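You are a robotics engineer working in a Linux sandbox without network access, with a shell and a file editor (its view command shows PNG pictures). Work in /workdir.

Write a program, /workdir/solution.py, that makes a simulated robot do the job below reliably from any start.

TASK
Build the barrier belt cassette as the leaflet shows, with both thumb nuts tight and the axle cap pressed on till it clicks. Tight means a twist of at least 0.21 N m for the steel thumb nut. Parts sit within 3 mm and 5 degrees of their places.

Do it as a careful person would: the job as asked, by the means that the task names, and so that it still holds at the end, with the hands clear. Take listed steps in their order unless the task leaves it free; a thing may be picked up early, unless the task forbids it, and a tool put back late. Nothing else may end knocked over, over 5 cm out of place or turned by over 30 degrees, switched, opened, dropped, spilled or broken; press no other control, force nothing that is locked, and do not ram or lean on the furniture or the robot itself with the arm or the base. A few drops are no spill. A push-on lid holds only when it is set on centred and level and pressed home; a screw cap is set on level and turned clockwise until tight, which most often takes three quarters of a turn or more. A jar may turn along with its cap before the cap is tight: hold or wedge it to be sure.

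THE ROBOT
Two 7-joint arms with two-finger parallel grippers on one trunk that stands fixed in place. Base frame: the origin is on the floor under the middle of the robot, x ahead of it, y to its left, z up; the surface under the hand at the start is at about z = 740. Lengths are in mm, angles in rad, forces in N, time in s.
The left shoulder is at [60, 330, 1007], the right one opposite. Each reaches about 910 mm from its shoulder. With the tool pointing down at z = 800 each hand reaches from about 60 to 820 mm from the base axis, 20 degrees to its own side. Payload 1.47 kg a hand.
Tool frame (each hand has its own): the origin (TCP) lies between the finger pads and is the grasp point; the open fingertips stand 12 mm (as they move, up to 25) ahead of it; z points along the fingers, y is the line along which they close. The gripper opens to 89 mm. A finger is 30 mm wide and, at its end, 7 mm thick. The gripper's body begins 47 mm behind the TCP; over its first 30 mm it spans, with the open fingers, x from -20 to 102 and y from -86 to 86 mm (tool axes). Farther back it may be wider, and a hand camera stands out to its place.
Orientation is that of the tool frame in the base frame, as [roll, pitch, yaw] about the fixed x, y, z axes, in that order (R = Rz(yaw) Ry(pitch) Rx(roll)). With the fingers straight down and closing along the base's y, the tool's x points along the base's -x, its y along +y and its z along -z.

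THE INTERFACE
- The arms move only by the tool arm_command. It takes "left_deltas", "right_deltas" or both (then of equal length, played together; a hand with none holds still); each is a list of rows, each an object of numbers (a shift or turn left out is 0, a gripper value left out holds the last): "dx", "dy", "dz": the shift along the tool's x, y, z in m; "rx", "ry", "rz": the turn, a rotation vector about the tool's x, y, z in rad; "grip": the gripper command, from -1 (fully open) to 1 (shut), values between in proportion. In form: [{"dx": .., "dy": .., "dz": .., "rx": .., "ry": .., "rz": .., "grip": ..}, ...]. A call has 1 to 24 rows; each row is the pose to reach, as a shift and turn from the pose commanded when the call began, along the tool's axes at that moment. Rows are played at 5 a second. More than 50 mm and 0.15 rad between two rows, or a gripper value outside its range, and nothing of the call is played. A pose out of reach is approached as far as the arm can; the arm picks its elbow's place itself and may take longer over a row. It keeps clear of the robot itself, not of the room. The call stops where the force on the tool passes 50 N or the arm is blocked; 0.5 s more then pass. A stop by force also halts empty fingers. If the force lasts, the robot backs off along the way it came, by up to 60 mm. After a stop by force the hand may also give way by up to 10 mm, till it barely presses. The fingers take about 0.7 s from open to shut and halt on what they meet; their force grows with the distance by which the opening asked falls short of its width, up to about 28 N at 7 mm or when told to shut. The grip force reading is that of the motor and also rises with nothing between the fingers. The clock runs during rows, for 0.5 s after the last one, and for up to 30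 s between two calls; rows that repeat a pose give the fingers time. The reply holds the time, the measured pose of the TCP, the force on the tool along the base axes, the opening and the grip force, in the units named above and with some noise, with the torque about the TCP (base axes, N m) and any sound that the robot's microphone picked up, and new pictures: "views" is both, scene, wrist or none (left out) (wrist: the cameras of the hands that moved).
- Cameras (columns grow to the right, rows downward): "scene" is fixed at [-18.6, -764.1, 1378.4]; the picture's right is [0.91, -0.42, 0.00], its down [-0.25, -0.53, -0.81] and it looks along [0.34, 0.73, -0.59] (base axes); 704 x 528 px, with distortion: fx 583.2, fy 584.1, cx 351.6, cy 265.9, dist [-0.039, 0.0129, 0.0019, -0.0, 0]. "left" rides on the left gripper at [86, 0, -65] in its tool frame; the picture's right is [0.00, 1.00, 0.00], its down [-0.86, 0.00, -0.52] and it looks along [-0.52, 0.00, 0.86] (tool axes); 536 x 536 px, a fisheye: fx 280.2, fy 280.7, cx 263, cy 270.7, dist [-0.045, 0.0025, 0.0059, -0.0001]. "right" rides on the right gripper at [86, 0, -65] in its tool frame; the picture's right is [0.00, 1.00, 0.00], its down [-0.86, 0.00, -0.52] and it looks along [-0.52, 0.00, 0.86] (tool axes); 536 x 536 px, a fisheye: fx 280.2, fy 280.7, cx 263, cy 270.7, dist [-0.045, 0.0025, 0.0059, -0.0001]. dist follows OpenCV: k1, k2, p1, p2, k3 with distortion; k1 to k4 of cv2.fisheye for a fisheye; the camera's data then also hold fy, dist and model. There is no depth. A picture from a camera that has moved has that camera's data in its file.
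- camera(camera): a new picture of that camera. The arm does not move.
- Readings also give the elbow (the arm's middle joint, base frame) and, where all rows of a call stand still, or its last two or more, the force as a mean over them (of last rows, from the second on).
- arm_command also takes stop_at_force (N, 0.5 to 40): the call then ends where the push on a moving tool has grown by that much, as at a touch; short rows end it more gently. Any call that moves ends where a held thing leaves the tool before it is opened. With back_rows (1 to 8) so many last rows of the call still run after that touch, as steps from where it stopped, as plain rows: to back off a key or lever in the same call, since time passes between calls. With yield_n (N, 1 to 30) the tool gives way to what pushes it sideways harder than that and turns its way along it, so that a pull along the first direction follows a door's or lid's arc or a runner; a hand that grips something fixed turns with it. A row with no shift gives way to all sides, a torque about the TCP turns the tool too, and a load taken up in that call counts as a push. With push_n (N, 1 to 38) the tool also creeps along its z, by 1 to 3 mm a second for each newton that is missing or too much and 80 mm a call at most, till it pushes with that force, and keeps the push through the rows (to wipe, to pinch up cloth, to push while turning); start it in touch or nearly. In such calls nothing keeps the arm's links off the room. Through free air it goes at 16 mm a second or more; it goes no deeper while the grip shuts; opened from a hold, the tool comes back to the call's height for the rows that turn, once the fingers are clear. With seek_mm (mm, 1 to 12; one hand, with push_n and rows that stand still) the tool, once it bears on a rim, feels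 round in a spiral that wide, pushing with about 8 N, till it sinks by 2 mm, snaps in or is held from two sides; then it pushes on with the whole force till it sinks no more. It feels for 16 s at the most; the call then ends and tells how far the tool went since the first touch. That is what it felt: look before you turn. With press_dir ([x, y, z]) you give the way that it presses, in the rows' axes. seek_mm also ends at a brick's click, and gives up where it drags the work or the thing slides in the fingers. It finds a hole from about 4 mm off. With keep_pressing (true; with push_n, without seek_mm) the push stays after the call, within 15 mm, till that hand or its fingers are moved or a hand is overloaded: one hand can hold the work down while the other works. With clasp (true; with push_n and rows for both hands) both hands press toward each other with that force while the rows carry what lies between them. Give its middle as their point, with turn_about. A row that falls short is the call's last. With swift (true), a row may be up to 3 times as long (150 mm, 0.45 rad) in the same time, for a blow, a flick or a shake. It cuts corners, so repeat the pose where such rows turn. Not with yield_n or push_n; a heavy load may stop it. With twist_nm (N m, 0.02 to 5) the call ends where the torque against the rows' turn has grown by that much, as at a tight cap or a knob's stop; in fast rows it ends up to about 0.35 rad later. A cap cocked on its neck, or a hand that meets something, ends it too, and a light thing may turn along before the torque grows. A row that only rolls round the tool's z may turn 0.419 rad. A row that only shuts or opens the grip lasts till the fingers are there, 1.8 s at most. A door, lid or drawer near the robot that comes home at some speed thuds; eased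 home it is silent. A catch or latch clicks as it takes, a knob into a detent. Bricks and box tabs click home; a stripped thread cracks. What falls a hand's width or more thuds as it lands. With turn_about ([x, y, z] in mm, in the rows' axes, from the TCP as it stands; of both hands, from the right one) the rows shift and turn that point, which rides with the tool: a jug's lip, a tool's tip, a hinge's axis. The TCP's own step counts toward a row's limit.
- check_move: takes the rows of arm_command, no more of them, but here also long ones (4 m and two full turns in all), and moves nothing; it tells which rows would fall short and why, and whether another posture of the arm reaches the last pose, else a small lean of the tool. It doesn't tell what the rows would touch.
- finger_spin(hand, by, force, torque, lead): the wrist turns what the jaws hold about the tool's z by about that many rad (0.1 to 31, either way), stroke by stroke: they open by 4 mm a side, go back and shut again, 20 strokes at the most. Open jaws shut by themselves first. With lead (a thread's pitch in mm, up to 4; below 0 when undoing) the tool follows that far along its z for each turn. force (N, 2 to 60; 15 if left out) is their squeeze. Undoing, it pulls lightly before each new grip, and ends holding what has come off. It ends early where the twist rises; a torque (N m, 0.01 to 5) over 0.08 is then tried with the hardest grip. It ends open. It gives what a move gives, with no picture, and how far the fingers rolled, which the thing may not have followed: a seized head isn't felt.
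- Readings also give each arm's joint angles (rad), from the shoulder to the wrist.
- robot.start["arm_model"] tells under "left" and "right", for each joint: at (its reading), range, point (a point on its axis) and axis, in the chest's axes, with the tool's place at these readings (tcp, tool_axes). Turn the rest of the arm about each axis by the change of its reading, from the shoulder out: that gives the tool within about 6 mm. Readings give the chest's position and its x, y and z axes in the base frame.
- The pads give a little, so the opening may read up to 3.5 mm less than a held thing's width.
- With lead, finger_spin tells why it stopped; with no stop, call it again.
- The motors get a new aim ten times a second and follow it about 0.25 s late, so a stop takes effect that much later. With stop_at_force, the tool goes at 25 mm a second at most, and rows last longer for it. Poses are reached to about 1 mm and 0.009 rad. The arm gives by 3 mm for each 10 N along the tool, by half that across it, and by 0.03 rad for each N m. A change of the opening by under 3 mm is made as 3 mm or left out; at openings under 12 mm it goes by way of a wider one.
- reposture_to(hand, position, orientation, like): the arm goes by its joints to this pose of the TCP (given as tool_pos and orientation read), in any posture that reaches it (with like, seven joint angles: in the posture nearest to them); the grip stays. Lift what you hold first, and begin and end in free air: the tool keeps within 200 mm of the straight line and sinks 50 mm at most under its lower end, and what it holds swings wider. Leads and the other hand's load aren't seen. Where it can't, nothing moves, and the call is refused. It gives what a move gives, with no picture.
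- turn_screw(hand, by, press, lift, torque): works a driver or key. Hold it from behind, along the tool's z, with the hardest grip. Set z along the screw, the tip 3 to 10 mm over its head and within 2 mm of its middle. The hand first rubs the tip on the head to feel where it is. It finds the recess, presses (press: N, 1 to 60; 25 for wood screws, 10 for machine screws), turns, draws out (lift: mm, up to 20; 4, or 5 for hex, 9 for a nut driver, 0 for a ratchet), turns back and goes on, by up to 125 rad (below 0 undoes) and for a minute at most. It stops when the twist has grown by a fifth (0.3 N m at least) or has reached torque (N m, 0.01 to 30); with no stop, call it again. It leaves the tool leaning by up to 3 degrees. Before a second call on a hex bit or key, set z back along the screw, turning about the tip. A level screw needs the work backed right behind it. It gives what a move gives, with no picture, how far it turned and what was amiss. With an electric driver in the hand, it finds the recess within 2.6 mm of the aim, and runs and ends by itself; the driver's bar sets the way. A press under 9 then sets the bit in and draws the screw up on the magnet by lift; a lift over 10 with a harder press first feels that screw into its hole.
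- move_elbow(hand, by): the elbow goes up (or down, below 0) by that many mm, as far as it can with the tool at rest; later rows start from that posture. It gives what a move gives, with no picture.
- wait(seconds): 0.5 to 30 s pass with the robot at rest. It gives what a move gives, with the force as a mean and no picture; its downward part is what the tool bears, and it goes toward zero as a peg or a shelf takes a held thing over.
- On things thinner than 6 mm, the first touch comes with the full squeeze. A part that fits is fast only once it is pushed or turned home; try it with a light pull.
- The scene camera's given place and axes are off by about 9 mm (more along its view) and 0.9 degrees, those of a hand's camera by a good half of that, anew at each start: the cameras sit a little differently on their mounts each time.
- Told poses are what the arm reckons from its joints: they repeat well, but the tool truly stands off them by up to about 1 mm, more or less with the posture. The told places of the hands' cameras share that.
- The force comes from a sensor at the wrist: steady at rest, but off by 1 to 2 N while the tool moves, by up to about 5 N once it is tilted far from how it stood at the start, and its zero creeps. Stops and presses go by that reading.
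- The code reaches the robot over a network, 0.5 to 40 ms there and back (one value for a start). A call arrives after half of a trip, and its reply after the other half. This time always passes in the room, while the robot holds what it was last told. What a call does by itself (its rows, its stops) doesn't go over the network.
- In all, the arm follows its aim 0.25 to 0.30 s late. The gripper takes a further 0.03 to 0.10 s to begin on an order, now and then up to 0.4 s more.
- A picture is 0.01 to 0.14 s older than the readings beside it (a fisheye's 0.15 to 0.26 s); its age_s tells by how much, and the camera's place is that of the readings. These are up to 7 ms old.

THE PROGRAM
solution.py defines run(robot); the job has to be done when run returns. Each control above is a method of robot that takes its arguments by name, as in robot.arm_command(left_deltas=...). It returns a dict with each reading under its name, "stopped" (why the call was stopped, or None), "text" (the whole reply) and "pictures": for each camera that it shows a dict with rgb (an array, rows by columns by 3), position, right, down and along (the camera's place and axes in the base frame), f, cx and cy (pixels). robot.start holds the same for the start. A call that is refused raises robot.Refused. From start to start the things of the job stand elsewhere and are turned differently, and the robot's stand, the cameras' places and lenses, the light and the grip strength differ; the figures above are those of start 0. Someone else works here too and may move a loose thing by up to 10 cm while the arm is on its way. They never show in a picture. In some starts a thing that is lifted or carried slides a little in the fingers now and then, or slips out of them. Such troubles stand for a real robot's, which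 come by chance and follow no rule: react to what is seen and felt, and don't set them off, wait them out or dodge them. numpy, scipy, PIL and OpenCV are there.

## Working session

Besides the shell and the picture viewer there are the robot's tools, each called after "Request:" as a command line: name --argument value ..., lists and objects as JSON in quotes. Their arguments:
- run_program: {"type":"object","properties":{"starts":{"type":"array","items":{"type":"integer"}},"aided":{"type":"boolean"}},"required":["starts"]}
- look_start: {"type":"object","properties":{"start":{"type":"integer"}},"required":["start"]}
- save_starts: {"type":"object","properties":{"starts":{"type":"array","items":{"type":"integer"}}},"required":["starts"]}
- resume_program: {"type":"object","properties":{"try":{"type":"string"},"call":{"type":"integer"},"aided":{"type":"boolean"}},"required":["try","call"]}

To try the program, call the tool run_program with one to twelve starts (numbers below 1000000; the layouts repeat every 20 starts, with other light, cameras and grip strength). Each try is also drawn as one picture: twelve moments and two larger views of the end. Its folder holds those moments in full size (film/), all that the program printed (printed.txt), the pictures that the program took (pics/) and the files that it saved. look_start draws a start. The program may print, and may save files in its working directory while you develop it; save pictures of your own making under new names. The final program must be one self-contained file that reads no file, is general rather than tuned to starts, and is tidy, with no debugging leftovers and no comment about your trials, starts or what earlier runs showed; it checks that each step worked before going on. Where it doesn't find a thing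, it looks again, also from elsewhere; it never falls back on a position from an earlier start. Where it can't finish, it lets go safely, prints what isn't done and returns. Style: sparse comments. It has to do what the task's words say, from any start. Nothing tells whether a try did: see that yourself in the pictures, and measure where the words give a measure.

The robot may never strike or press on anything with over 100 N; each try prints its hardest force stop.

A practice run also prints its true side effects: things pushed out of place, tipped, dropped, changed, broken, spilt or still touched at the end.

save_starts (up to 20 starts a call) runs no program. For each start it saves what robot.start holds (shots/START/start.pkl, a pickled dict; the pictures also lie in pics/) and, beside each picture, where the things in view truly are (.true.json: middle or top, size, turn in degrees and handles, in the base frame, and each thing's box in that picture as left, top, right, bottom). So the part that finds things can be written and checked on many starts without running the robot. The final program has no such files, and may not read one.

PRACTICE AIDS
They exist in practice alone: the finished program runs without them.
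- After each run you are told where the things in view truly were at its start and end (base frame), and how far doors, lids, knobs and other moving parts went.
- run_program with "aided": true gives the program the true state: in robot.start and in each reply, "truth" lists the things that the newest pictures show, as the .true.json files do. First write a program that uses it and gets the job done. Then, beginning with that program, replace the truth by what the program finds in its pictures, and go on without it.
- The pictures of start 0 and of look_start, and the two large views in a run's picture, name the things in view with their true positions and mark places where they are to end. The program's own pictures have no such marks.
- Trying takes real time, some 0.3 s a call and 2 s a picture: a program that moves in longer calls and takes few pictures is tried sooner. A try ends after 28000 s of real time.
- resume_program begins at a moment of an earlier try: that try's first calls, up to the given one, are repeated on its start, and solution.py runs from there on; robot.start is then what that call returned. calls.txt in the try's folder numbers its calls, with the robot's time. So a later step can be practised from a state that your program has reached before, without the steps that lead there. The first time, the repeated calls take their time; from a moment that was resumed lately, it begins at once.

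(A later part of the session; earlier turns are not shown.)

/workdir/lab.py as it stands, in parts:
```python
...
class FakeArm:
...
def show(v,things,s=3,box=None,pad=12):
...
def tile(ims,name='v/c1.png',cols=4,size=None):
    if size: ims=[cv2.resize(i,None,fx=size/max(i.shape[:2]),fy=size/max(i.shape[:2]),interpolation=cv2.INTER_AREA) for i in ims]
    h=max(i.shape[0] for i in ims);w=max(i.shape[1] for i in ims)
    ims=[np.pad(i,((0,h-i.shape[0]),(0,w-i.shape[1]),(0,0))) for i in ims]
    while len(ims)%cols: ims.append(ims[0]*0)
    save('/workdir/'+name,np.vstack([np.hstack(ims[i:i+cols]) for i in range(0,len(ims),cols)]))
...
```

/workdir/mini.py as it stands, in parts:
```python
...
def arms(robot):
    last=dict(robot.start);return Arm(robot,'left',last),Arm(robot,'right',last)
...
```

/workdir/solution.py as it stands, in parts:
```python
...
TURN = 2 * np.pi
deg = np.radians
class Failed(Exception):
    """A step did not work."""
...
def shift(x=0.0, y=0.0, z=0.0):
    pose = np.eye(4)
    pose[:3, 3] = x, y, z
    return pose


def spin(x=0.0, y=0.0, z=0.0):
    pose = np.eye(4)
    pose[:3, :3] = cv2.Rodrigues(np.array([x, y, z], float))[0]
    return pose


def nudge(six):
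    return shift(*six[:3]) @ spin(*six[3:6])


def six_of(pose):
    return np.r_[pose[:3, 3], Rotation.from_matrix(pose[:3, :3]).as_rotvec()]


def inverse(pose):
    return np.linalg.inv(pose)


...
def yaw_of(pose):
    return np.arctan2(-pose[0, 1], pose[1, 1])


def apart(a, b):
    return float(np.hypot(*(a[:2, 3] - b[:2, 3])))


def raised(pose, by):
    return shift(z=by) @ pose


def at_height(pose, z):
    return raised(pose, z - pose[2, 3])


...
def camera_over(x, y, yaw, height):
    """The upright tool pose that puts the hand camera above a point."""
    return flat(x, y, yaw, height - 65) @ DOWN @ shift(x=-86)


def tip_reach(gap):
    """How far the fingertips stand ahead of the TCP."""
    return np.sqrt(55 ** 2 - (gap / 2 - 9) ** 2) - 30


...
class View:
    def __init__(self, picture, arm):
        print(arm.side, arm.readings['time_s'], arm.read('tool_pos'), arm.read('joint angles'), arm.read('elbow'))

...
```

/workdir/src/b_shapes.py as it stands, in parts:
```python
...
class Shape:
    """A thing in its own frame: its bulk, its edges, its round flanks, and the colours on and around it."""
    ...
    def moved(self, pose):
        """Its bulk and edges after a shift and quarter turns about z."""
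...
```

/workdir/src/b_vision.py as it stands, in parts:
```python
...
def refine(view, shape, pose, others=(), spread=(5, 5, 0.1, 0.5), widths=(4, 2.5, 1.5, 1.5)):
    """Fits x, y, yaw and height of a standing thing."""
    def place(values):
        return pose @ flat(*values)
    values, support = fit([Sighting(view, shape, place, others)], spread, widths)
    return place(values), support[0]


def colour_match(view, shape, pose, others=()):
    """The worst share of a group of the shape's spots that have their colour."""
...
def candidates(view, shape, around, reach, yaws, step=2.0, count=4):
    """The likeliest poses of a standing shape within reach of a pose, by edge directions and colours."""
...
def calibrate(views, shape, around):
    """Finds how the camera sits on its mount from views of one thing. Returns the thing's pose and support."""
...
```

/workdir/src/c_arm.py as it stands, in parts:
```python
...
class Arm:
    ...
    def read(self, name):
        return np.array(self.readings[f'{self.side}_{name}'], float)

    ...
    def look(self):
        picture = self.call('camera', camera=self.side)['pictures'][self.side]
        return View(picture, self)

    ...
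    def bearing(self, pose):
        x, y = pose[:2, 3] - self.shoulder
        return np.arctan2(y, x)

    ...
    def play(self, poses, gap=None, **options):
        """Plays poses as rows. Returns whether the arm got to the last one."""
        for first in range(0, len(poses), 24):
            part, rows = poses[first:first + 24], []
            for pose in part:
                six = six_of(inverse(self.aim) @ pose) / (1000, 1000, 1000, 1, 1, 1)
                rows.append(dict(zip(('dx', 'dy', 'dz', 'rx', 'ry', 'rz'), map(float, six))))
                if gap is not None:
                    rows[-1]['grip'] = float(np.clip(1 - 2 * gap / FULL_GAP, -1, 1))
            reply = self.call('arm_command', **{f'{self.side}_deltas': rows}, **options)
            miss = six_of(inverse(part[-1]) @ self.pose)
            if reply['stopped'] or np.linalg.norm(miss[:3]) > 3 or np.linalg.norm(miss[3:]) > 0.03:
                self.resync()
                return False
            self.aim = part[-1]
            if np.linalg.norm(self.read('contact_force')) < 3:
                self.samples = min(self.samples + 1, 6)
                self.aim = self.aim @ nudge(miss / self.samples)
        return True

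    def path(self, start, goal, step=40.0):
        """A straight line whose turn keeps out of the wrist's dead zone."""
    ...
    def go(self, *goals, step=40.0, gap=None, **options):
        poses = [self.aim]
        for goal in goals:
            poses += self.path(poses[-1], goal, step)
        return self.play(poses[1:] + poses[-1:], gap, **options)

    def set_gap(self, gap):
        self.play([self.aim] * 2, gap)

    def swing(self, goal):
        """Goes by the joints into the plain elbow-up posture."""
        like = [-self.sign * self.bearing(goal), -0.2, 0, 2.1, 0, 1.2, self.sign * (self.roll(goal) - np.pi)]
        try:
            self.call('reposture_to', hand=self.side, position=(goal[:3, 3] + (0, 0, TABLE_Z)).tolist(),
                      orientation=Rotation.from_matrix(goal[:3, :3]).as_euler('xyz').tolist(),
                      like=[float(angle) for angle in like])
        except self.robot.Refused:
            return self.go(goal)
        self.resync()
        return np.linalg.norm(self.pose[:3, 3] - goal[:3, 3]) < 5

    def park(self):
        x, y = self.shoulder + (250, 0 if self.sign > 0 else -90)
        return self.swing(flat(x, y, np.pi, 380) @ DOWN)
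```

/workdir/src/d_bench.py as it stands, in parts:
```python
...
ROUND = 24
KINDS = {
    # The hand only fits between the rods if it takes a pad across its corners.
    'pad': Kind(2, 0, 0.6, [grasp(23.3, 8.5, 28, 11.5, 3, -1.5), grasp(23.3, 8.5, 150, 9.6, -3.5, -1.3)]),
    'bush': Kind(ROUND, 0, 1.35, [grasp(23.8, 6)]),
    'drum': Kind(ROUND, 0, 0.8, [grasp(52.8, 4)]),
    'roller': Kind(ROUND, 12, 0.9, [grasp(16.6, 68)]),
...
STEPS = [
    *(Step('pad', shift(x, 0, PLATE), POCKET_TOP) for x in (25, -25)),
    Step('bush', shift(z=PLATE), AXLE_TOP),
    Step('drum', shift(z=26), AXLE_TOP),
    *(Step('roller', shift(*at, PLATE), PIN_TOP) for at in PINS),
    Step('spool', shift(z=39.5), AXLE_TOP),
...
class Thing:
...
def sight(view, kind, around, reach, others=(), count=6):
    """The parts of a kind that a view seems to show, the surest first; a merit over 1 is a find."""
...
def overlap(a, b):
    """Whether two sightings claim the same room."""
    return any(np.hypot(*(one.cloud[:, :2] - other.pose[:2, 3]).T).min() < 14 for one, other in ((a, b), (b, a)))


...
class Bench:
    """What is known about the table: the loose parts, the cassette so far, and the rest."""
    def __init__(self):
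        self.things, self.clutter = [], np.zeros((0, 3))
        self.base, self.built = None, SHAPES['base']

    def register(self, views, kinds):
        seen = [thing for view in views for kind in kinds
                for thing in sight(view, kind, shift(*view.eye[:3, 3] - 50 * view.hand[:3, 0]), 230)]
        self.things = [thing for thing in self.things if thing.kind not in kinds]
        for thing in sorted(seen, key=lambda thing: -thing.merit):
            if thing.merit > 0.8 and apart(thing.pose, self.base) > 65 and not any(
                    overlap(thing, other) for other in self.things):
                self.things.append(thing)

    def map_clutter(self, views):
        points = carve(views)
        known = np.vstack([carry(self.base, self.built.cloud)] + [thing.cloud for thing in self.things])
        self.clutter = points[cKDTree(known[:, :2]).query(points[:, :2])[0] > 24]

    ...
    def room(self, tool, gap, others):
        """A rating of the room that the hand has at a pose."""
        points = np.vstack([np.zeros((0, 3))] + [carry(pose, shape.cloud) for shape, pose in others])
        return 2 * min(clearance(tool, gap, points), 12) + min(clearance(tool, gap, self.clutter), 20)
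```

View /workdir/v/c1.png

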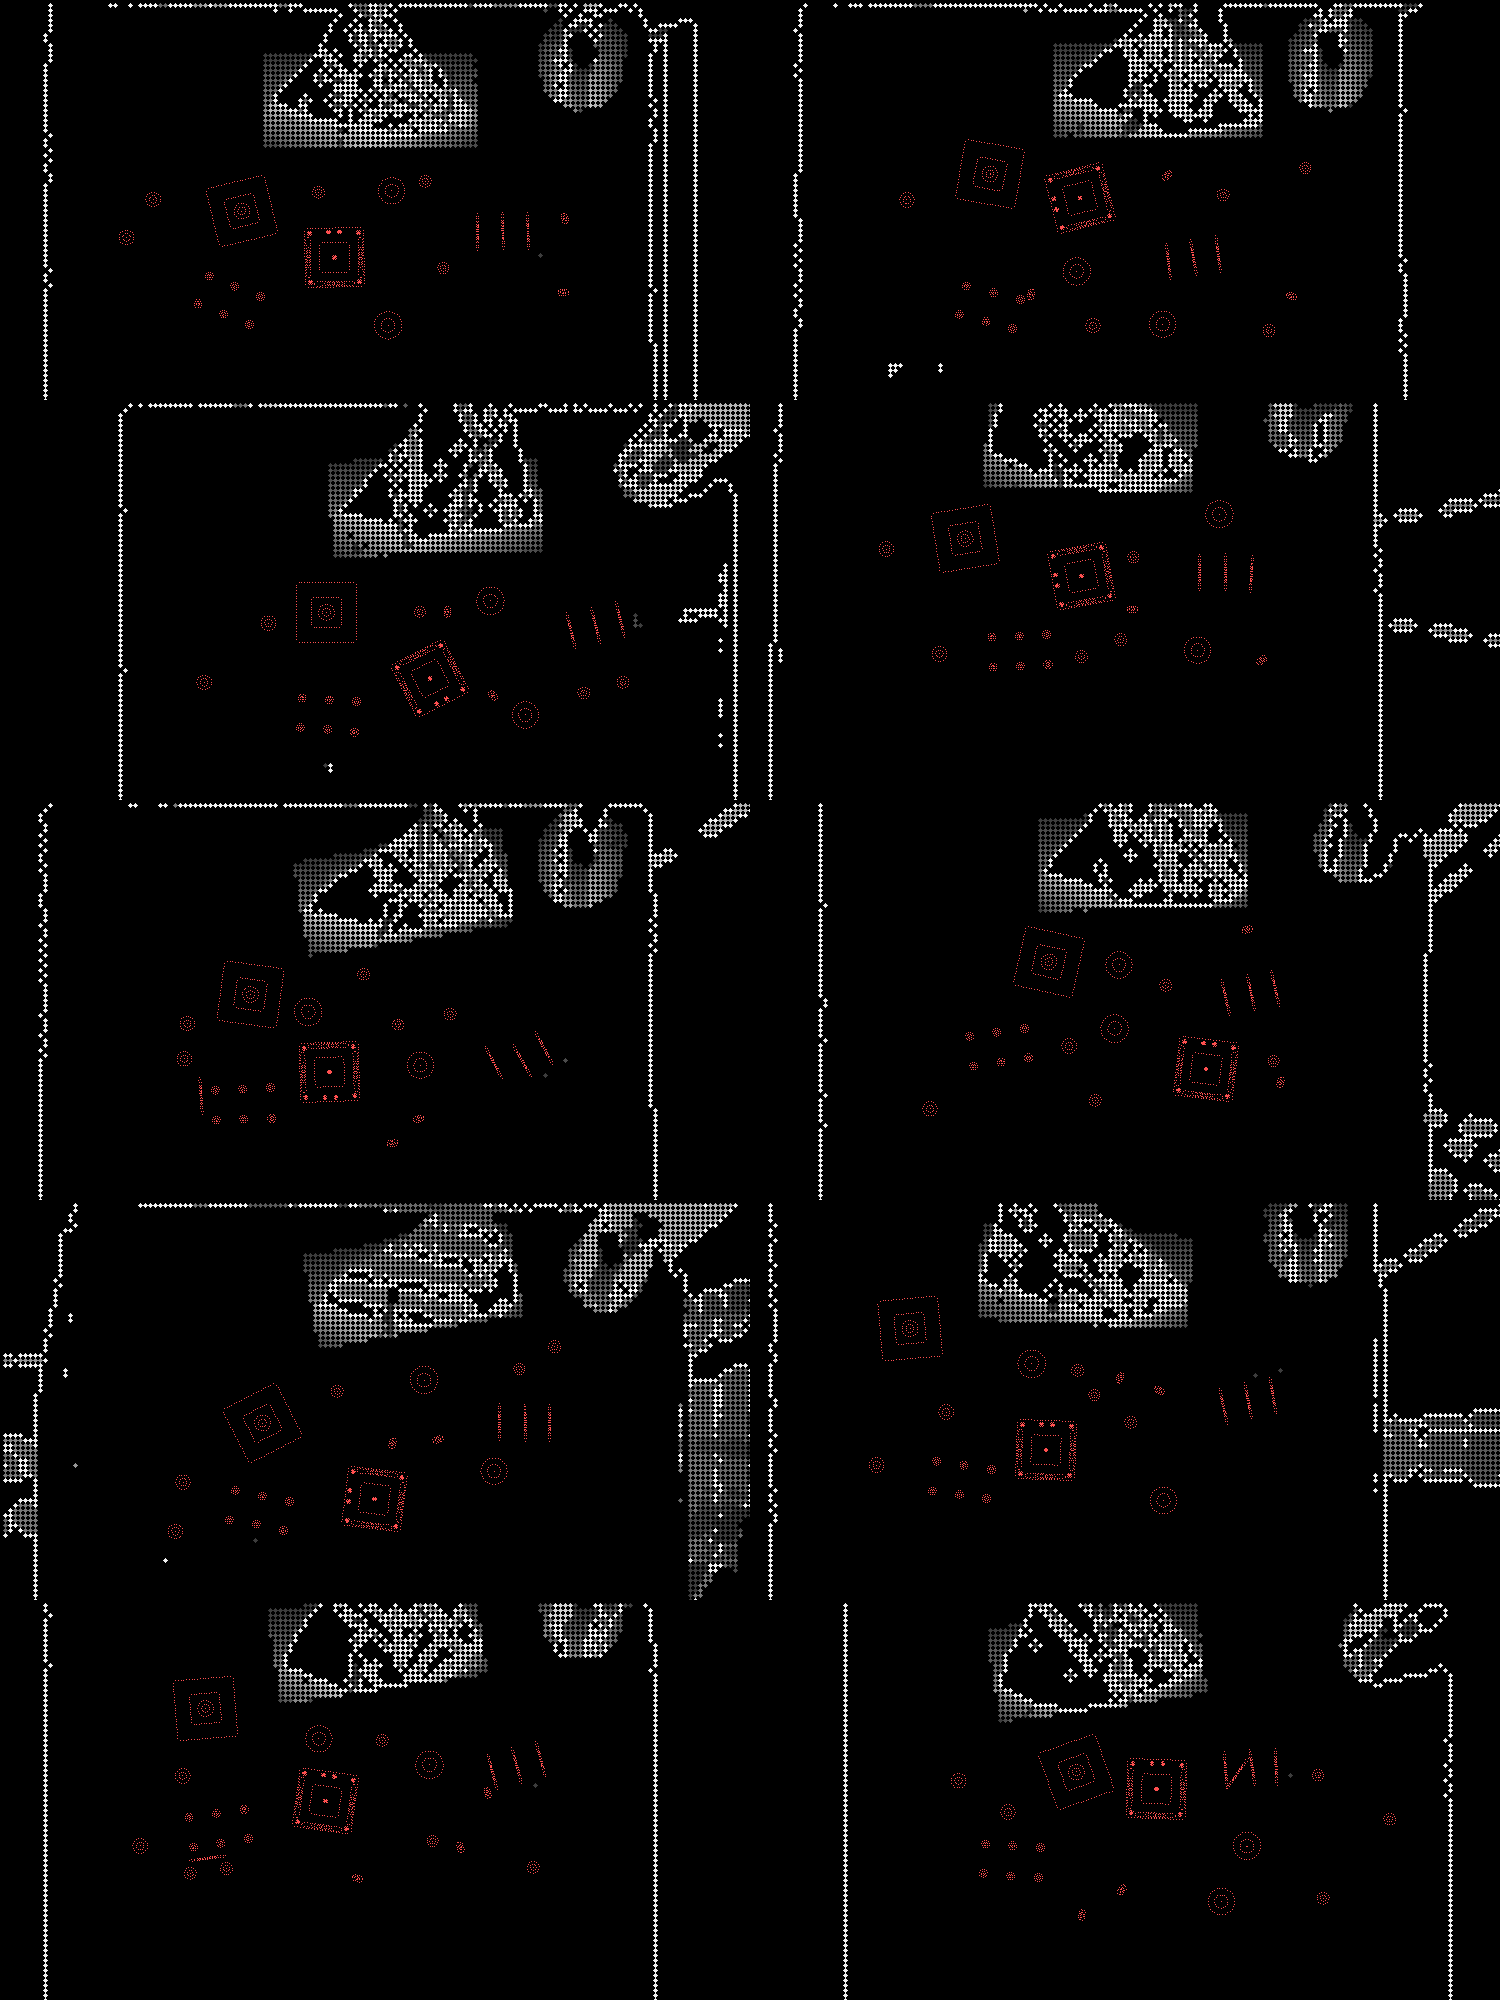

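```bash
cd /workdir && python3 - <<'E'
import re
s=open('src/d_bench.py').read()
s=s.replace("""        self.base, self.built = None, SHAPES['base']
""","""        self.base, self.built, self.todo = None, SHAPES['base'], list(STEPS)
""")
s=s.replace("""            if thing.merit > 0.8 and apart(thing.pose, self.base) > 65 and not any(
                    overlap(thing, other) for other in self.things):
                self.things.append(thing)
""","""            if (thing.merit > 0.8 and self.missing(thing.kind) and apart(thing.pose, self.base) > 65
                    and not any(overlap(thing, other) for other in self.things)):
                self.things.append(thing)

    def missing(self, kind):
        return sum(step.kind == kind for step in self.todo) > sum(thing.kind == kind for thing in self.things)
""")
open('src/d_bench.py','w').write(s)
E
cat > src/e_job.py <<'E'


# The job

TRAVEL = 165.0
SURVEY = {'right': [(380, -470), (560, -400), (560, -150), (380, -150)], 'left': [(380, 300), (560, 300), (470, 100)]}


def turns_of(pose, kind):
    count = KINDS[kind].turns
    return [pose @ spin(z=turn * TURN / count) for turn in range(count)]


class Job:
    def __init__(self, robot):
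        readings = dict(robot.start)
        self.arms = [Arm(robot, side, readings) for side in ('right', 'left')]
        self.bench, self.busy = Bench(), None

    def use(self, arm):
        if self.busy not in (None, arm):
            self.busy.rise(260)
            self.busy.park()
        self.busy = arm

    # Looking round

    def scan(self, arm):
        self.use(arm)
        views = []
        for x, y in SURVEY[arm.side]:
            arm.swing(camera_over(x, y, -arm.sign * TURN / 4, 375))
            arm.play([arm.aim])
            views.append(arm.look())
        return views

    def survey(self):
        bench, views, close = self.bench, [], []
        for arm in self.arms:
            arm.park()
        for arm in self.arms:
            views += self.scan(arm)
            if bench.base is None:
                finds = [candidates(view, bench.built, shift(440, -50), 250, np.arange(72) * TURN / 72, 3, 1)[0]
                         for view in views]
                bench.base = max(finds, key=lambda find: find[1])[0]
            around = []
            for roll, height in ((60, 300), (140, 265), (220, 300), (300, 265))[::arm.sign]:
                arm.go(camera_over(*bench.base[:2, 3], arm.bearing(bench.base) + deg(roll), height) @ shift(x=20))
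                around.append(arm.look())
            bench.base, support = calibrate(around, bench.built, bench.base)
            log('calibrated', arm.side, six_of(arm.mount) * (1, 1, 1, 100, 100, 100), bench.base, support)  #DEV
            if support < 0.5:
                raise Failed('the base was not found')
            close += around
        bench.register(views, list(KINDS))
        bench.map_clutter(views + close)

    # Planning

    def best_turn(self, arm, pose, kind, hold, others):
        """Of the poses in which a part looks the same, the one that suits the hand best, and its rating."""
        def rating(turned):
            tool = turned @ hold.tool
            margin = np.degrees(np.pi - abs(arm.roll(tool) - np.pi))
            wanted = 100 if arm.reach(tool) < 260 else 60
            return self.bench.room(tool, hold.width + 12, others) - 0.2 * max(0, wanted - margin)
        return max(((rating(turned), turned) for turned in turns_of(pose, kind)), key=lambda pair: pair[0])

    def plan(self, step, things):
        bench, plans = self.bench, []
        for arm in self.arms:
            for hold in KINDS[step.kind].holds:
                at_seat, seat = self.best_turn(arm, bench.base @ step.seat, step.kind, hold, [(bench.built, bench.base)])
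                for thing in things:
                    at_part, pose = self.best_turn(arm, thing.pose, step.kind, hold, bench.around(thing))
                    reach = arm.reach(pose)
                    rating = 3 * at_seat + at_part + 5 * (arm is self.busy) + 30 * min(thing.merit, 1.1)
                    rating -= 0.3 * max(0, reach - 600, 280 - reach)
                    plans.append((rating, arm, hold, thing, pose, inverse(bench.base) @ seat))
        _, arm, hold, thing, thing.pose, seat = max(plans, key=lambda plan: plan[0])
        return arm, hold, thing, seat

    # Picking up

    def follow(self, thing, view):
        """Corrects a part's pose from a view. Returns whether it is still about where it was."""
        others, turns = self.bench.around(thing), KINDS[thing.kind].turns
        near = sight(view, thing.kind, thing.pose, 24, others, 2)[0]
        log('  near', thing.kind, near.pose, near.merit)  #DEV
        start = thing.pose.copy()
        if near.merit > 0.6:
            turn = (yaw_of(near.pose) - yaw_of(start) + np.pi / turns) % (TURN / turns) - np.pi / turns
            start = shift(*near.pose[:3, 3]) @ spin(z=yaw_of(start) + turn * (turns < ROUND))
        pose, support = refine(view, thing.shape, start, others, (2, 2, 0.05 if turns < ROUND else 1e-4, 0.3), (2.5, 1.5, 1.5))
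        colour = colour_match(view, thing.shape, pose, others)
        log('  follow', pose, support, colour)  #DEV
        if support < 0.4 or colour < 0.3:
            return False
        thing.pose = at_height(pose, KINDS[thing.kind].foot)
        return True

    def pick(self, arm, hold, thing):
        self.use(arm)
        arm.rise(TRAVEL + 60)
        arm.swing(at_height(thing.pose @ hold.tool, TRAVEL + 45))
        arm.set_gap(hold.width + 18)
        depth = thing.shape.height - hold.tool[2, 3] + tip_reach(hold.width)
        for hover in (None, depth + 14):
            if hover and not arm.go(raised(thing.pose @ hold.tool, hover)):
                raise Failed('the way to it is blocked')
            if not self.follow(thing, arm.look()):
                raise Failed('it is no longer there')
        tool = thing.pose @ hold.tool
        if not arm.go(raised(tool, depth + 5), tool, step=4, stop_at_force=5):
            raise Failed('the fingers met something')
        arm.set_gap(0)
        log('  gripped', arm.gap, arm.read('contact_force'), six_of(inverse(tool) @ arm.pose))  #DEV
        arm.look()  #DEV
        if abs(arm.gap - hold.width + 1) > 3:
            raise Failed('the grip missed')
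        held = inverse(arm.pose) @ thing.pose
        held[1, 3] = 0
        lifted = arm.go(raised(arm.aim, 30), step=10) and arm.go(raised(arm.aim, TRAVEL - 30 - thing.pose[2, 3]))
        log('  lifted', lifted, arm.gap, arm.read('contact_force'))  #DEV
        if not lifted:
            raise Failed('it did not come up')
        return held

    # Fitting

    def track_base(self, view, others=()):
        bench = self.bench
        pose, support = refine(view, bench.built, bench.base, others, (3, 3, 0.03, 0.6))
        log('  base', pose, support)  #DEV
        if support < 0.4:
            raise Failed('the base is out of sight')
        bench.base = pose

    def track_held(self, view, kind, held):
        """Corrects a part's pose in the fingers from a view."""
        def place(values):
            return view.hand @ nudge(values) @ held
        others = [(self.bench.built, self.bench.base)]
        values, support = fit([Sighting(view, SHAPES[kind], place, others)], (1, 0.3, 0.6, 0.003, 0.01, 0.03 if KINDS[kind].turns < ROUND else 1e-4))
        log('  held', values * (1, 1, 1, 57, 57, 57), support)  #DEV
        return nudge(values) @ held

    def insert(self, arm, step, seat, hold, held):
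        bench, shape, bottom = self.bench, SHAPES[step.kind], seat[2, 3]

        def tool(height, x=0.0, y=0.0):
            return bench.base @ shift(x, y) @ at_height(seat, height) @ inverse(held)

        def over(height, back=0.0):
            if not arm.go(tool(height) @ shift(x=-back)):
                raise Failed('the way to its place is blocked')
            view = arm.look()
            seen = self.track_held(view, step.kind, held)
            self.track_base(view, [(shape, view.hand @ seen)])
            return seen

        held = over(TRAVEL, 90 * (step.kind == 'lid'))
        if step.entry < 60:
            if not arm.go(tool(AXLE_TOP + 8)) or not arm.go(tool(step.entry + 12), step=5, stop_at_force=4):
                log('  stop', arm.pose, arm.readings['text'])  #DEV
                raise Failed('the hand met the cassette')
        if step.kind != 'lid':
            held = over(step.entry + 10)
        if step.kind in ('bush', 'drum'):
            bottom = max(bottom, AXLE_TOP + 5 - 47 - hold.tool[2, 3])
        arm.go(tool(step.entry + 4))
        free = (arm.go(tool(max(step.entry - 6, bottom - 2)), step=1.5, stop_at_force=4)
                and (step.entry - 6 < bottom + 4 or arm.go(tool(bottom + 4), step=5, stop_at_force=8))
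                and arm.go(tool(bottom - 2 * (bottom == seat[2, 3])), step=1.5, stop_at_force=5))
        reached = (inverse(bench.base) @ arm.pose @ held)[2, 3]
        log('  lowered', free, reached, bottom, arm.read('contact_force'), arm.readings['stopped'])  #DEV
        arm.look()  #DEV
        if reached > bottom + 2 and step.kind not in ('nut', 'cap'):
            raise Failed('it does not go in')

    def release(self, arm, hold):
        arm.set_gap(hold.width + 6)
        if not arm.go(at_height(arm.aim, max(AXLE_TOP + 50, arm.aim[2, 3] + 45)), step=5, stop_at_force=6):
            log('  stop', arm.pose, arm.readings['text'])  #DEV
            raise Failed('the hand caught on the cassette')

    def confirm(self, arm, step):
        bench, shape, view = self.bench, SHAPES[step.kind], arm.look()
        self.track_base(view, [(shape, bench.base @ step.seat)])
        others = [(bench.built, bench.base)]
        pose, support = refine(view, shape, bench.base @ step.seat, others, (0.6, 0.6, 0.03, 2))
        log('  seated', inverse(bench.base @ step.seat) @ pose, support, colour_match(view, Shape([], [], spots=shape.spots), pose, others))  #DEV

    def do(self, step):
        bench = self.bench
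        arm, hold, thing, seat = self.plan(step, [thing for thing in bench.things if thing.kind == step.kind])
        log(len(STEPS) - len(bench.todo), step.kind, arm.side, thing.pose, 'rolls', np.degrees([arm.roll(thing.pose @ hold.tool), arm.roll(bench.base @ seat @ hold.tool)]), arm.readings['time_s'])  #DEV
        held = self.pick(arm, hold, thing)
        bench.things.remove(thing)
        self.insert(arm, step, seat, hold, held)
        self.release(arm, hold)
        self.confirm(arm, step)
        bench.built += SHAPES[step.kind].moved(step.seat)
        bench.todo.pop(0)
E
python3 - <<'E'
s=open('/workdir/src/c_arm.py').read()
s=s.replace('''    def swing(self, goal):''','''    def rise(self, height):
        if self.aim[2, 3] < height - 5:
            self.go(at_height(self.aim, height))

    def swing(self, goal):''')
open('/workdir/src/c_arm.py','w').write(s)
E
cat > src/dev.py <<'E'


import pickle, base64, zlib, traceback
np.set_printoptions(precision=2, suppress=True, linewidth=200)
CALLS = [0]


def log(*items):
    out = []
    for i in items:
        if isinstance(i, np.ndarray) and i.shape == (4, 4):
            out.append('(%.1f %.1f %.1f @%.1f)' % (*i[:3, 3], np.degrees(yaw_of(i))))
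        elif isinstance(i, (float, np.floating)):
            out.append('%.2f' % i)
        else:
            out.append(str(i))
    with open('log.txt', 'a') as f:
        f.write('[%d] ' % CALLS[0] + ' '.join(out) + '\n')


_call, _view = Arm.call, View.__init__


def call(self, name, **arguments):
    CALLS[0] += 1
    reply = _call(self, name, **arguments)
    if reply.get('stopped') or name not in ('camera', 'arm_command', 'reposture_to') or 'ound' in reply.get('text', ''):
        log('    >', name, reply.get('stopped'), '|', ' '.join(l for l in reply['text'].split('\n') if not l.startswith(('left_', 'right_', 'chest', 'time_s')))[:400])
    with open('trace.txt', 'a') as f:
        f.write('%d %s %s t%.1f %s gap %.1f F %s T %s %s\n' % (CALLS[0], self.side, name, self.readings['time_s'], self.pose[:3, 3], self.gap, self.read('contact_force'), self.read('torque'), self.read('joint angles')))
    return reply


def view(self, picture, arm):
    with open('views.txt', 'a') as f:
        f.write(repr((CALLS[0], arm.side, arm.gap, arm.pose.tolist(), arm.mount.tolist())) + '\n')
    _view(self, picture, arm)


Arm.call, View.__init__ = call, view


def dump(job):
    b = job.bench
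    state = dict(calls=CALLS[0], mounts=[a.mount for a in job.arms], busy=job.arms.index(job.busy), base=b.base,
                 done=len(STEPS) - len(b.todo), things=[(t.kind, t.pose, t.merit) for t in b.things], clutter=b.clutter.astype(np.int16))
    pickle.dump(state, open('state%02d.pkl' % state['done'], 'wb'))


def load(job, text):
    s, b = pickle.loads(zlib.decompress(base64.b64decode(text))), job.bench
    CALLS[0] = s['calls']
    for a, m in zip(job.arms, s['mounts']):
        a.mount = m
    job.busy, b.base, b.clutter = job.arms[s['busy']], s['base'], s['clutter'].astype(float)
    b.things = [Thing(*t) for t in s['things']]
    for step in STEPS[:s['done']]:
        b.built += SHAPES[step.kind].moved(step.seat)
        b.todo.pop(0)


def run(robot):
    job = Job(robot)
    try:
        if STATE:
            load(job, STATE)
        else:
            job.survey()
        while True:
            dump(job)
            if not job.bench.todo or len(STEPS) - len(job.bench.todo) >= UNTIL:
                break
            job.do(job.bench.todo[0])
    except Exception:
        log(traceback.format_exc()[-700:])
        print('FAILED')
E
cat > build.py <<'E'
import sys,base64,zlib,pickle,glob
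# build.py UNTIL [run done]
src=''.join(open(f'src/{n}.py').read() for n in ('a_core','b_shapes','b_vision','c_arm','d_bench','e_job'))
state=''
if len(sys.argv)>2:
    f=glob.glob(f'runs/{sys.argv[2]}*/**/state{int(sys.argv[3]):02d}.pkl',recursive=True)[0];raw=open(f,'rb').read()
    print(f,'resume at call',pickle.loads(raw)['calls']);state=base64.b64encode(zlib.compress(raw)).decode()
open('solution.py','w').write(src+open('src/dev.py').read()+f'\nUNTIL={sys.argv[1]}\nSTATE={state!r}\n')
compile(open('solution.py').read(),'s','exec')
E
python3 build.py 4
```

```text
(no output)
```

Request:
run_program --starts '[0]'

```text
start 0: the program ran to its end; ended at 144 s after 90 calls; force stops 0; side effects: bc pad1 is still touched; bc base is still touched; picture: runs/008_start0/film.png
truly, at the start (base frame, mm): cassette base middle [385.0, 31.0, 809.0], turned 91.0 degrees; nylon bush middle [538.0, -150.0, 747.0], turned 128.0 degrees; nylon bush middle [516.0, 63.0, 747.0], turned 29.0 degrees; spring drum middle [519.0, -84.0, 747.0], turned 174.0 degrees; red belt spool middle [249.0, -76.0, 765.0], turned -55.0 degrees; brake pad middle [316.0, -426.0, 747.0], turned 177.0 degrees; brake pad middle [464.0, -430.0, 747.0], turned -71.0 degrees; corner pillar middle [293.0, 305.0, 799.0], turned -112.0 degrees; corner pillar middle [272.0, 254.0, 799.0], turned -112.0 degrees; corner pillar middle [348.0, 282.0, 799.0], turned -112.0 degrees; corner pillar middle [328.0, 231.0, 799.0], turned -112.0 degrees; belt roller middle [252.0, 203.0, 796.0], turned -112.0 degrees; belt roller middle [307.0, 180.0, 796.0], turned -112.0 degrees; wall panel middle [437.0, -256.0, 798.0], turned 1.0 degrees; wall panel middle [437.0, -306.0, 798.0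], turned 1.0 degrees; wall panel middle [438.0, -356.0, 798.0], turned 1.0 degrees
truly, at the end (base frame, mm): cassette base middle [385.0, 31.0, 809.0], turned 91.0 degrees; nylon bush middle [538.0, -150.0, 747.0], turned 128.0 degrees; nylon bush middle [516.0, 63.0, 747.0], turned 29.0 degrees; spring drum middle [519.0, -84.0, 747.0], turned 174.0 degrees; red belt spool middle [249.0, -76.0, 765.0], turned -55.0 degrees; brake pad middle [385.0, 55.0, 759.0], turned 91.0 degrees; brake pad middle [385.0, 7.0, 763.0], turned 91.0 degrees; corner pillar middle [348.0, 282.0, 799.0], turned -112.0 degrees; corner pillar middle [328.0, 231.0, 799.0], turned -112.0 degrees; belt roller middle [252.0, 203.0, 796.0], turned -112.0 degrees; belt roller middle [307.0, 180.0, 796.0], turned -112.0 degrees; wall panel middle [437.0, -256.0, 798.0], turned 1.0 degrees; wall panel middle [437.0, -306.0, 798.0], turned 1.0 degrees; wall panel middle [438.0, -356.0, 798.0], turned 1.0 degrees; cassette lid middle [478.0, 216.0, 750.0], turned 103.0 degrees; steel thumb nut middle [425.0, 448.0, 748.0], turned 60.0 degrees
FAILED
```

```bash
cd /workdir; ls runs/008_start0; cat runs/008_start0/log.txt; tail -22 runs/008_start0/trace.txt | cut -c1-130
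```

```text
calls.txt
film
film.png
log.txt
pics
printed.txt
solution.py
state00.pkl
state01.pkl
trace.txt
views.txt
[23] calibrated right [-5.71  3.3  -4.34 -0.74  0.67  0.33] (385.4 31.2 0.0 @91.3) 0.76
[43] calibrated left [-1.47  1.99 11.4  -1.08 -0.14 -0.16] (385.3 30.2 0.0 @90.8) 0.81
[43] 0 pad right (317.2 -426.8 0.0 @177.0) rolls [226.29  68.5 ] 70.60
[48]   near pad (317.2 -426.1 0.0 @-1.5) 2.24
[48]   follow (317.2 -426.1 -0.0 @177.9) 0.87 1.00
[50]   near pad (315.9 -426.4 0.0 @-3.3) 1.58
[50]   follow (315.9 -426.4 -0.1 @176.1) 0.69 1.00
[52]   gripped 23.20 [-0.4  0.4 -0.2] [ 0.48 -0.52  0.53  0.   -0.   -0.  ]
[55]   lifted True 23.20 [-0.5  0.3 -0.1]
[57]   held [-0.44  0.39  0.04 -0.07  0.03 -0.94] [0.47]
[57]   base (385.2 30.7 -0.3 @91.3) 0.74
[62]   held [-0.21 -0.07  0.01  0.   -0.01  0.35] [0.29]
[62]   base (384.8 30.9 -1.0 @91.2) 0.74
[64]     > arm_command stopped in row 7 (right hand): the force on the tool changed by as much as was asked; the commanded pose now lies on the row's line, as far along as the tool got | right joints allow a turn about the tool's z of: [0.0, -5.236] stopped in row 7 (right hand): the force on the tool changed by as much as was asked; the commanded pose now lies on the row's line, as far along as the tool got
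[64]   lowered False 12.37 12.00 [-0.8 -0.6  2.1] stopped in row 7 (right hand): the force on the tool changed by as much as was asked; the commanded pose now lies on the row's line, as far along as the tool got
[69]   base (385.3 31.0 -0.4 @91.2) 0.72
[69]   seated (-0.5 0.2 -0.7 @0.3) 0.84 1.00
[69] 1 pad right (465.2 -428.8 0.0 @-72.4) rolls [ 90.85 195.28] 115.70
[73]   near pad (463.7 -429.4 0.0 @108.7) 2.04
[73]   follow (463.7 -429.4 -0.0 @-70.3) 0.82 1.00
[75]   near pad (463.6 -428.8 0.0 @107.5) 1.50
[75]   follow (463.5 -428.6 -0.1 @-70.8) 0.72 1.00
[77]   gripped 23.20 [-0.4 -0.1  0.7] [-0.16 -0.62  0.09  0.    0.    0.  ]
[80]   lifted True 23.20 [-0.1 -0.1  0.1]
[82]   held [ 0.04  0.45  0.48 -0.06 -0.27  0.35] [0.56]
[82]   base (385.4 30.8 -0.3 @91.3) 0.83
[87]   held [ 0.03 -0.01  0.02  0.01 -0.03  0.03] [0.27]
[87]   base (385.8 30.4 0.1 @91.2) 0.73
[89]     > arm_command stopped in row 4 (right hand): the force on the tool changed by as much as was asked; the commanded pose now lies on the row's line, as far along as the tool got | right joints allow a turn about the tool's z of: [4.189, -3.491] stopped in row 4 (right hand): the force on the tool changed by as much as was asked; the commanded pose now lies on the row's line, as far along as the tool got
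[89]   lowered False 16.18 12.00 [ 0.1  0.7 -0.1] stopped in row 4 (right hand): the force on the tool changed by as much as was asked; the commanded pose now lies on the row's line, as far along as the tool got
[90] Traceback (most recent call last):
  File "solution.py", line 1001, in run
    job.do(job.bench.todo[0])
    ~~~~~~^^^^^^^^^^^^^^^^^^^
  File "solution.py", line 924, in do
    self.insert(arm, step, seat, hold, held)
    ~~~~~~~~~~~^^^^^^^^^^^^^^^^^^^^^^^^^^^^^
  File "solution.py", line 903, in insert
    raise Failed('it does not go in')
<run_path>.Failed: it does not go in

69 right camera t115.7 [382.7  57.6 188.2] gap 28.8 F [-0.3 -0.3 -0.6] T [ 0.02 -0.06  0.01] [-0.98 -1.06  1.49  1.88  0.88  1.39 
70 right arm_command t116.8 [383.   57.5 224.8] gap 28.8 F [-0.5  0.  -0.2] T [-0.02 -0.08  0.01] [-0.99 -1.04  1.43  1.82  0.84  
71 right reposture_to t119.1 [ 467.3 -426.4  209.8] gap 28.8 F [-0.2 -0.3  0. ] T [ 0.05 -0.03  0.01] [-0.31 -0.1   0.15  2.19 -0.
72 right arm_command t120.2 [ 467.4 -426.3  210. ] gap 40.7 F [-0.2 -0.3  0.1] T [ 0.05 -0.03  0.  ] [-0.31 -0.1   0.16  2.19 -0.1
73 right camera t120.2 [ 467.4 -426.3  210. ] gap 40.7 F [-0.2 -0.3  0.1] T [ 0.05 -0.03  0.  ] [-0.31 -0.1   0.16  2.19 -0.16  1.
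74 right arm_command t121.9 [ 466.4 -427.1   52.7] gap 40.7 F [-0.5  0.1  0.5] T [ 0.   -0.08  0.01] [-0.3   0.18  0.13  2.37 -0.3
75 right camera t121.9 [ 466.4 -427.1   52.7] gap 40.7 F [-0.5  0.1  0.5] T [ 0.   -0.08  0.01] [-0.3   0.18  0.13  2.37 -0.31  0.
76 right arm_command t123.9 [ 466.1 -426.    33. ] gap 40.7 F [0.  0.  0.1] T [ 0.01 -0.01  0.  ] [-0.29  0.23  0.12  2.38 -0.35  
77 right arm_command t125.1 [ 466.2 -426.    33.1] gap 23.2 F [-0.4 -0.1  0.7] T [ 0.03 -0.06  0.  ] [-0.29  0.23  0.12  2.38 -0.3
78 right camera t125.1 [ 466.2 -426.    33.1] gap 23.2 F [-0.4 -0.1  0.7] T [ 0.03 -0.06  0.  ] [-0.29  0.23  0.12  2.38 -0.34  0.
79 right arm_command t126.5 [ 465.8 -425.9   63.4] gap 23.2 F [-0.3 -0.2 -0.1] T [ 0.03 -0.05 -0.01] [-0.3   0.15  0.13  2.37 -0.2
80 right arm_command t128.1 [ 465.3 -426.4  198.8] gap 23.2 F [-0.1 -0.1  0.1] T [ 0.01 -0.02 -0.01] [-0.29 -0.1   0.13  2.23 -0.1
81 right arm_command t133.2 [382.    4.2 197.9] gap 23.2 F [-0.2  0.2  0. ] T [-0.03 -0.04 -0.01] [ 0.48 -0.11  0.32  2.3   0.03  
82 right camera t133.2 [382.    4.2 197.9] gap 23.2 F [-0.2  0.2  0. ] T [-0.03 -0.04 -0.01] [ 0.48 -0.11  0.32  2.3   0.03  0.76 
83 right arm_command t134.3 [382.1   3.3 179.5] gap 23.2 F [-0.3  0.   0. ] T [ 0.   -0.03  0.01] [ 0.48 -0.09  0.32  2.33  0.02  
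84 right arm_command t139.7 [382.4   4.2  60.2] gap 23.2 F [-0.4  0.5 -0.1] T [-0.07 -0.05 -0.01] [ 0.5   0.19  0.29  2.43 -0.18  
85 right arm_command t140.4 [382.6   4.2  60.6] gap 23.2 F [-0.4  0.5 -0.2] T [-0.08 -0.06 -0.01] [ 0.5   0.19  0.29  2.43 -0.18  
86 right arm_command t141.4 [382.4   4.2  58.6] gap 23.2 F [-0.2  0.4  0.2] T [-0.06 -0.02 -0.01] [ 0.5   0.2   0.29  2.43 -0.18  
87 right camera t141.4 [382.4   4.2  58.6] gap 23.2 F [-0.2  0.4  0.2] T [-0.06 -0.02 -0.01] [ 0.5   0.2   0.29  2.43 -0.18  0.34 
88 right arm_command t142.4 [382.3   3.8  53. ] gap 23.2 F [0.4 1.6 0. ] T [-0.15  0.02 -0.05] [ 0.51  0.21  0.28  2.43 -0.2   0.3
89 right arm_command t143.9 [382.6   4.8  49.9] gap 23.2 F [ 0.1  0.7 -0.1] T [-0.07 -0.03 -0.01] [ 0.51  0.22  0.28  2.42 -0.2   
90 right camera t143.9 [382.6   4.8  49.9] gap 23.2 F [ 0.1  0.7 -0.1] T [-0.07 -0.03 -0.01] [ 0.51  0.22  0.28  2.42 -0.2   0.33 
```

```bash
cd /workdir && cat >> lab.py <<'E'
def run_views(run):
    folder=glob.glob(f'/workdir/runs/{run}*')[0]
    meta=[eval(l) for l in open(folder+'/views.txt')]
    files=[f for f in sorted(glob.glob(folder+'/pics/*.png')) if not os.path.basename(f).startswith('000')][-len(meta):]
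    out={}
    for (call,side,gap,pose,mount),f in zip(meta,files):
        a=FakeArm(side);a.gap=gap;a.pose=np.array(pose);a.mount=np.array(mount)
        p=json.load(open(f[:-4]+'.json'));p['rgb']=cv2.imread(f)[...,::-1]
        try: out[call]=View(p,a)
        except Failed: print('no table',call)
    return out
def pic(v,box=(0,0,536,536),s=1): return show(v,[],s,box)
def built(n):
    b=SHAPES['base']
    for st in STEPS[:n]: b=b+SHAPES[st.kind].moved(st.seat)
    return b
E
python3 - <<'E'
from lab import *
V=run_views('008')
print(list(V))
tile([pic(V[k],(68,100,468,500),2) for k in (62,65,87,90)],cols=2)
E
sed -n '43,66p' runs/008_start0/trace.txt | sed 's/gap.*\] \[/[/' | cut -c1-130
```

```text
[5, 8, 11, 14, 17, 19, 21, 23, 28, 31, 34, 37, 39, 41, 43, 48, 50, 53, 57, 62, 65, 69, 73, 75, 78, 82, 87, 90]
43 left camera t70.6 [371.5 -33.2 200.4] [ 0.39  0.07  0.48  2.05 -0.04  1.03  2.24]
44 left arm_command t78.3 [371.2 -33.3 260.1] [ 0.39  0.01  0.48  1.93 -0.01  1.2   2.22]
45 left reposture_to t81.6 [309.6 330.2 379.6] [ 0.   -0.75  0.    2.23 -0.    1.66 -0.  ]
46 right reposture_to t83.4 [ 314.3 -430.1  209.9] [-0.96 -0.83  0.37  2.73  0.51  1.21 -1.32]
47 right arm_command t84.8 [ 314.4 -429.4  210.2] [-0.96 -0.83  0.37  2.73  0.51  1.21 -1.31]
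48 right camera t84.8 [ 314.4 -429.4  210.2] [-0.96 -0.83  0.37  2.73  0.51  1.21 -1.31]
49 right arm_command t86.4 [ 313.8 -428.5   52.9] [-0.87 -0.36  0.52  2.96  0.77  0.53 -1.5 ]
50 right camera t86.4 [ 313.8 -428.5   52.9] [-0.87 -0.36  0.52  2.96  0.77  0.53 -1.5 ]
51 right arm_command t88.5 [ 313.6 -428.3   32.7] [-0.85 -0.25  0.52  2.97  0.84  0.41 -1.53]
52 right arm_command t89.8 [ 313.5 -428.3   32.8] [-0.85 -0.25  0.52  2.97  0.84  0.41 -1.53]
53 right camera t89.8 [ 313.5 -428.3   32.8] [-0.85 -0.25  0.52  2.97  0.84  0.41 -1.53]
54 right arm_command t91.3 [ 313.4 -429.2   63.3] [-0.9  -0.43  0.54  2.96  0.77  0.59 -1.46]
55 right arm_command t92.8 [ 313.8 -428.6  198. ] [-0.95 -0.83  0.39  2.77  0.53  1.17 -1.31]
56 right arm_command t96.2 [383.   57.3 198.2] [-1.02 -1.24  1.37  1.85  1.02  1.55  1.29]
57 right camera t96.2 [383.   57.3 198.2] [-1.02 -1.24  1.37  1.85  1.02  1.55  1.29]
58 right arm_command t97.2 [383.   56.9 178.5] [-1.01 -1.26  1.4   1.88  1.05  1.52  1.29]
59 right arm_command t102.6 [383.4  56.8  59.6] [-1.02 -1.21  1.72  1.98  1.1   1.19  1.34]
60 right arm_command t103.3 [383.2  56.9  59.9] [-1.02 -1.21  1.72  1.98  1.1   1.19  1.34]
61 right arm_command t104.3 [383.2  57.3  57.5] [-1.02 -1.21  1.72  1.98  1.1   1.19  1.34]
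62 right camera t104.3 [383.2  57.3  57.5] [-1.02 -1.21  1.72  1.98  1.1   1.19  1.34]
63 right arm_command t105.3 [382.2  56.8  50.8] [-1.03 -1.22  1.74  1.99  1.11  1.18  1.33]
64 right arm_command t107.3 [382.8  57.5  44.3] [-1.03 -1.22  1.75  1.99  1.12  1.17  1.33]
65 right camera t107.3 [382.8  57.5  44.3] [-1.03 -1.22  1.75  1.99  1.12  1.17  1.33]
66 right arm_command t108.5 [382.8  57.5  44.3] [-1.03 -1.22  1.75  1.99  1.13  1.17  1.33]
```

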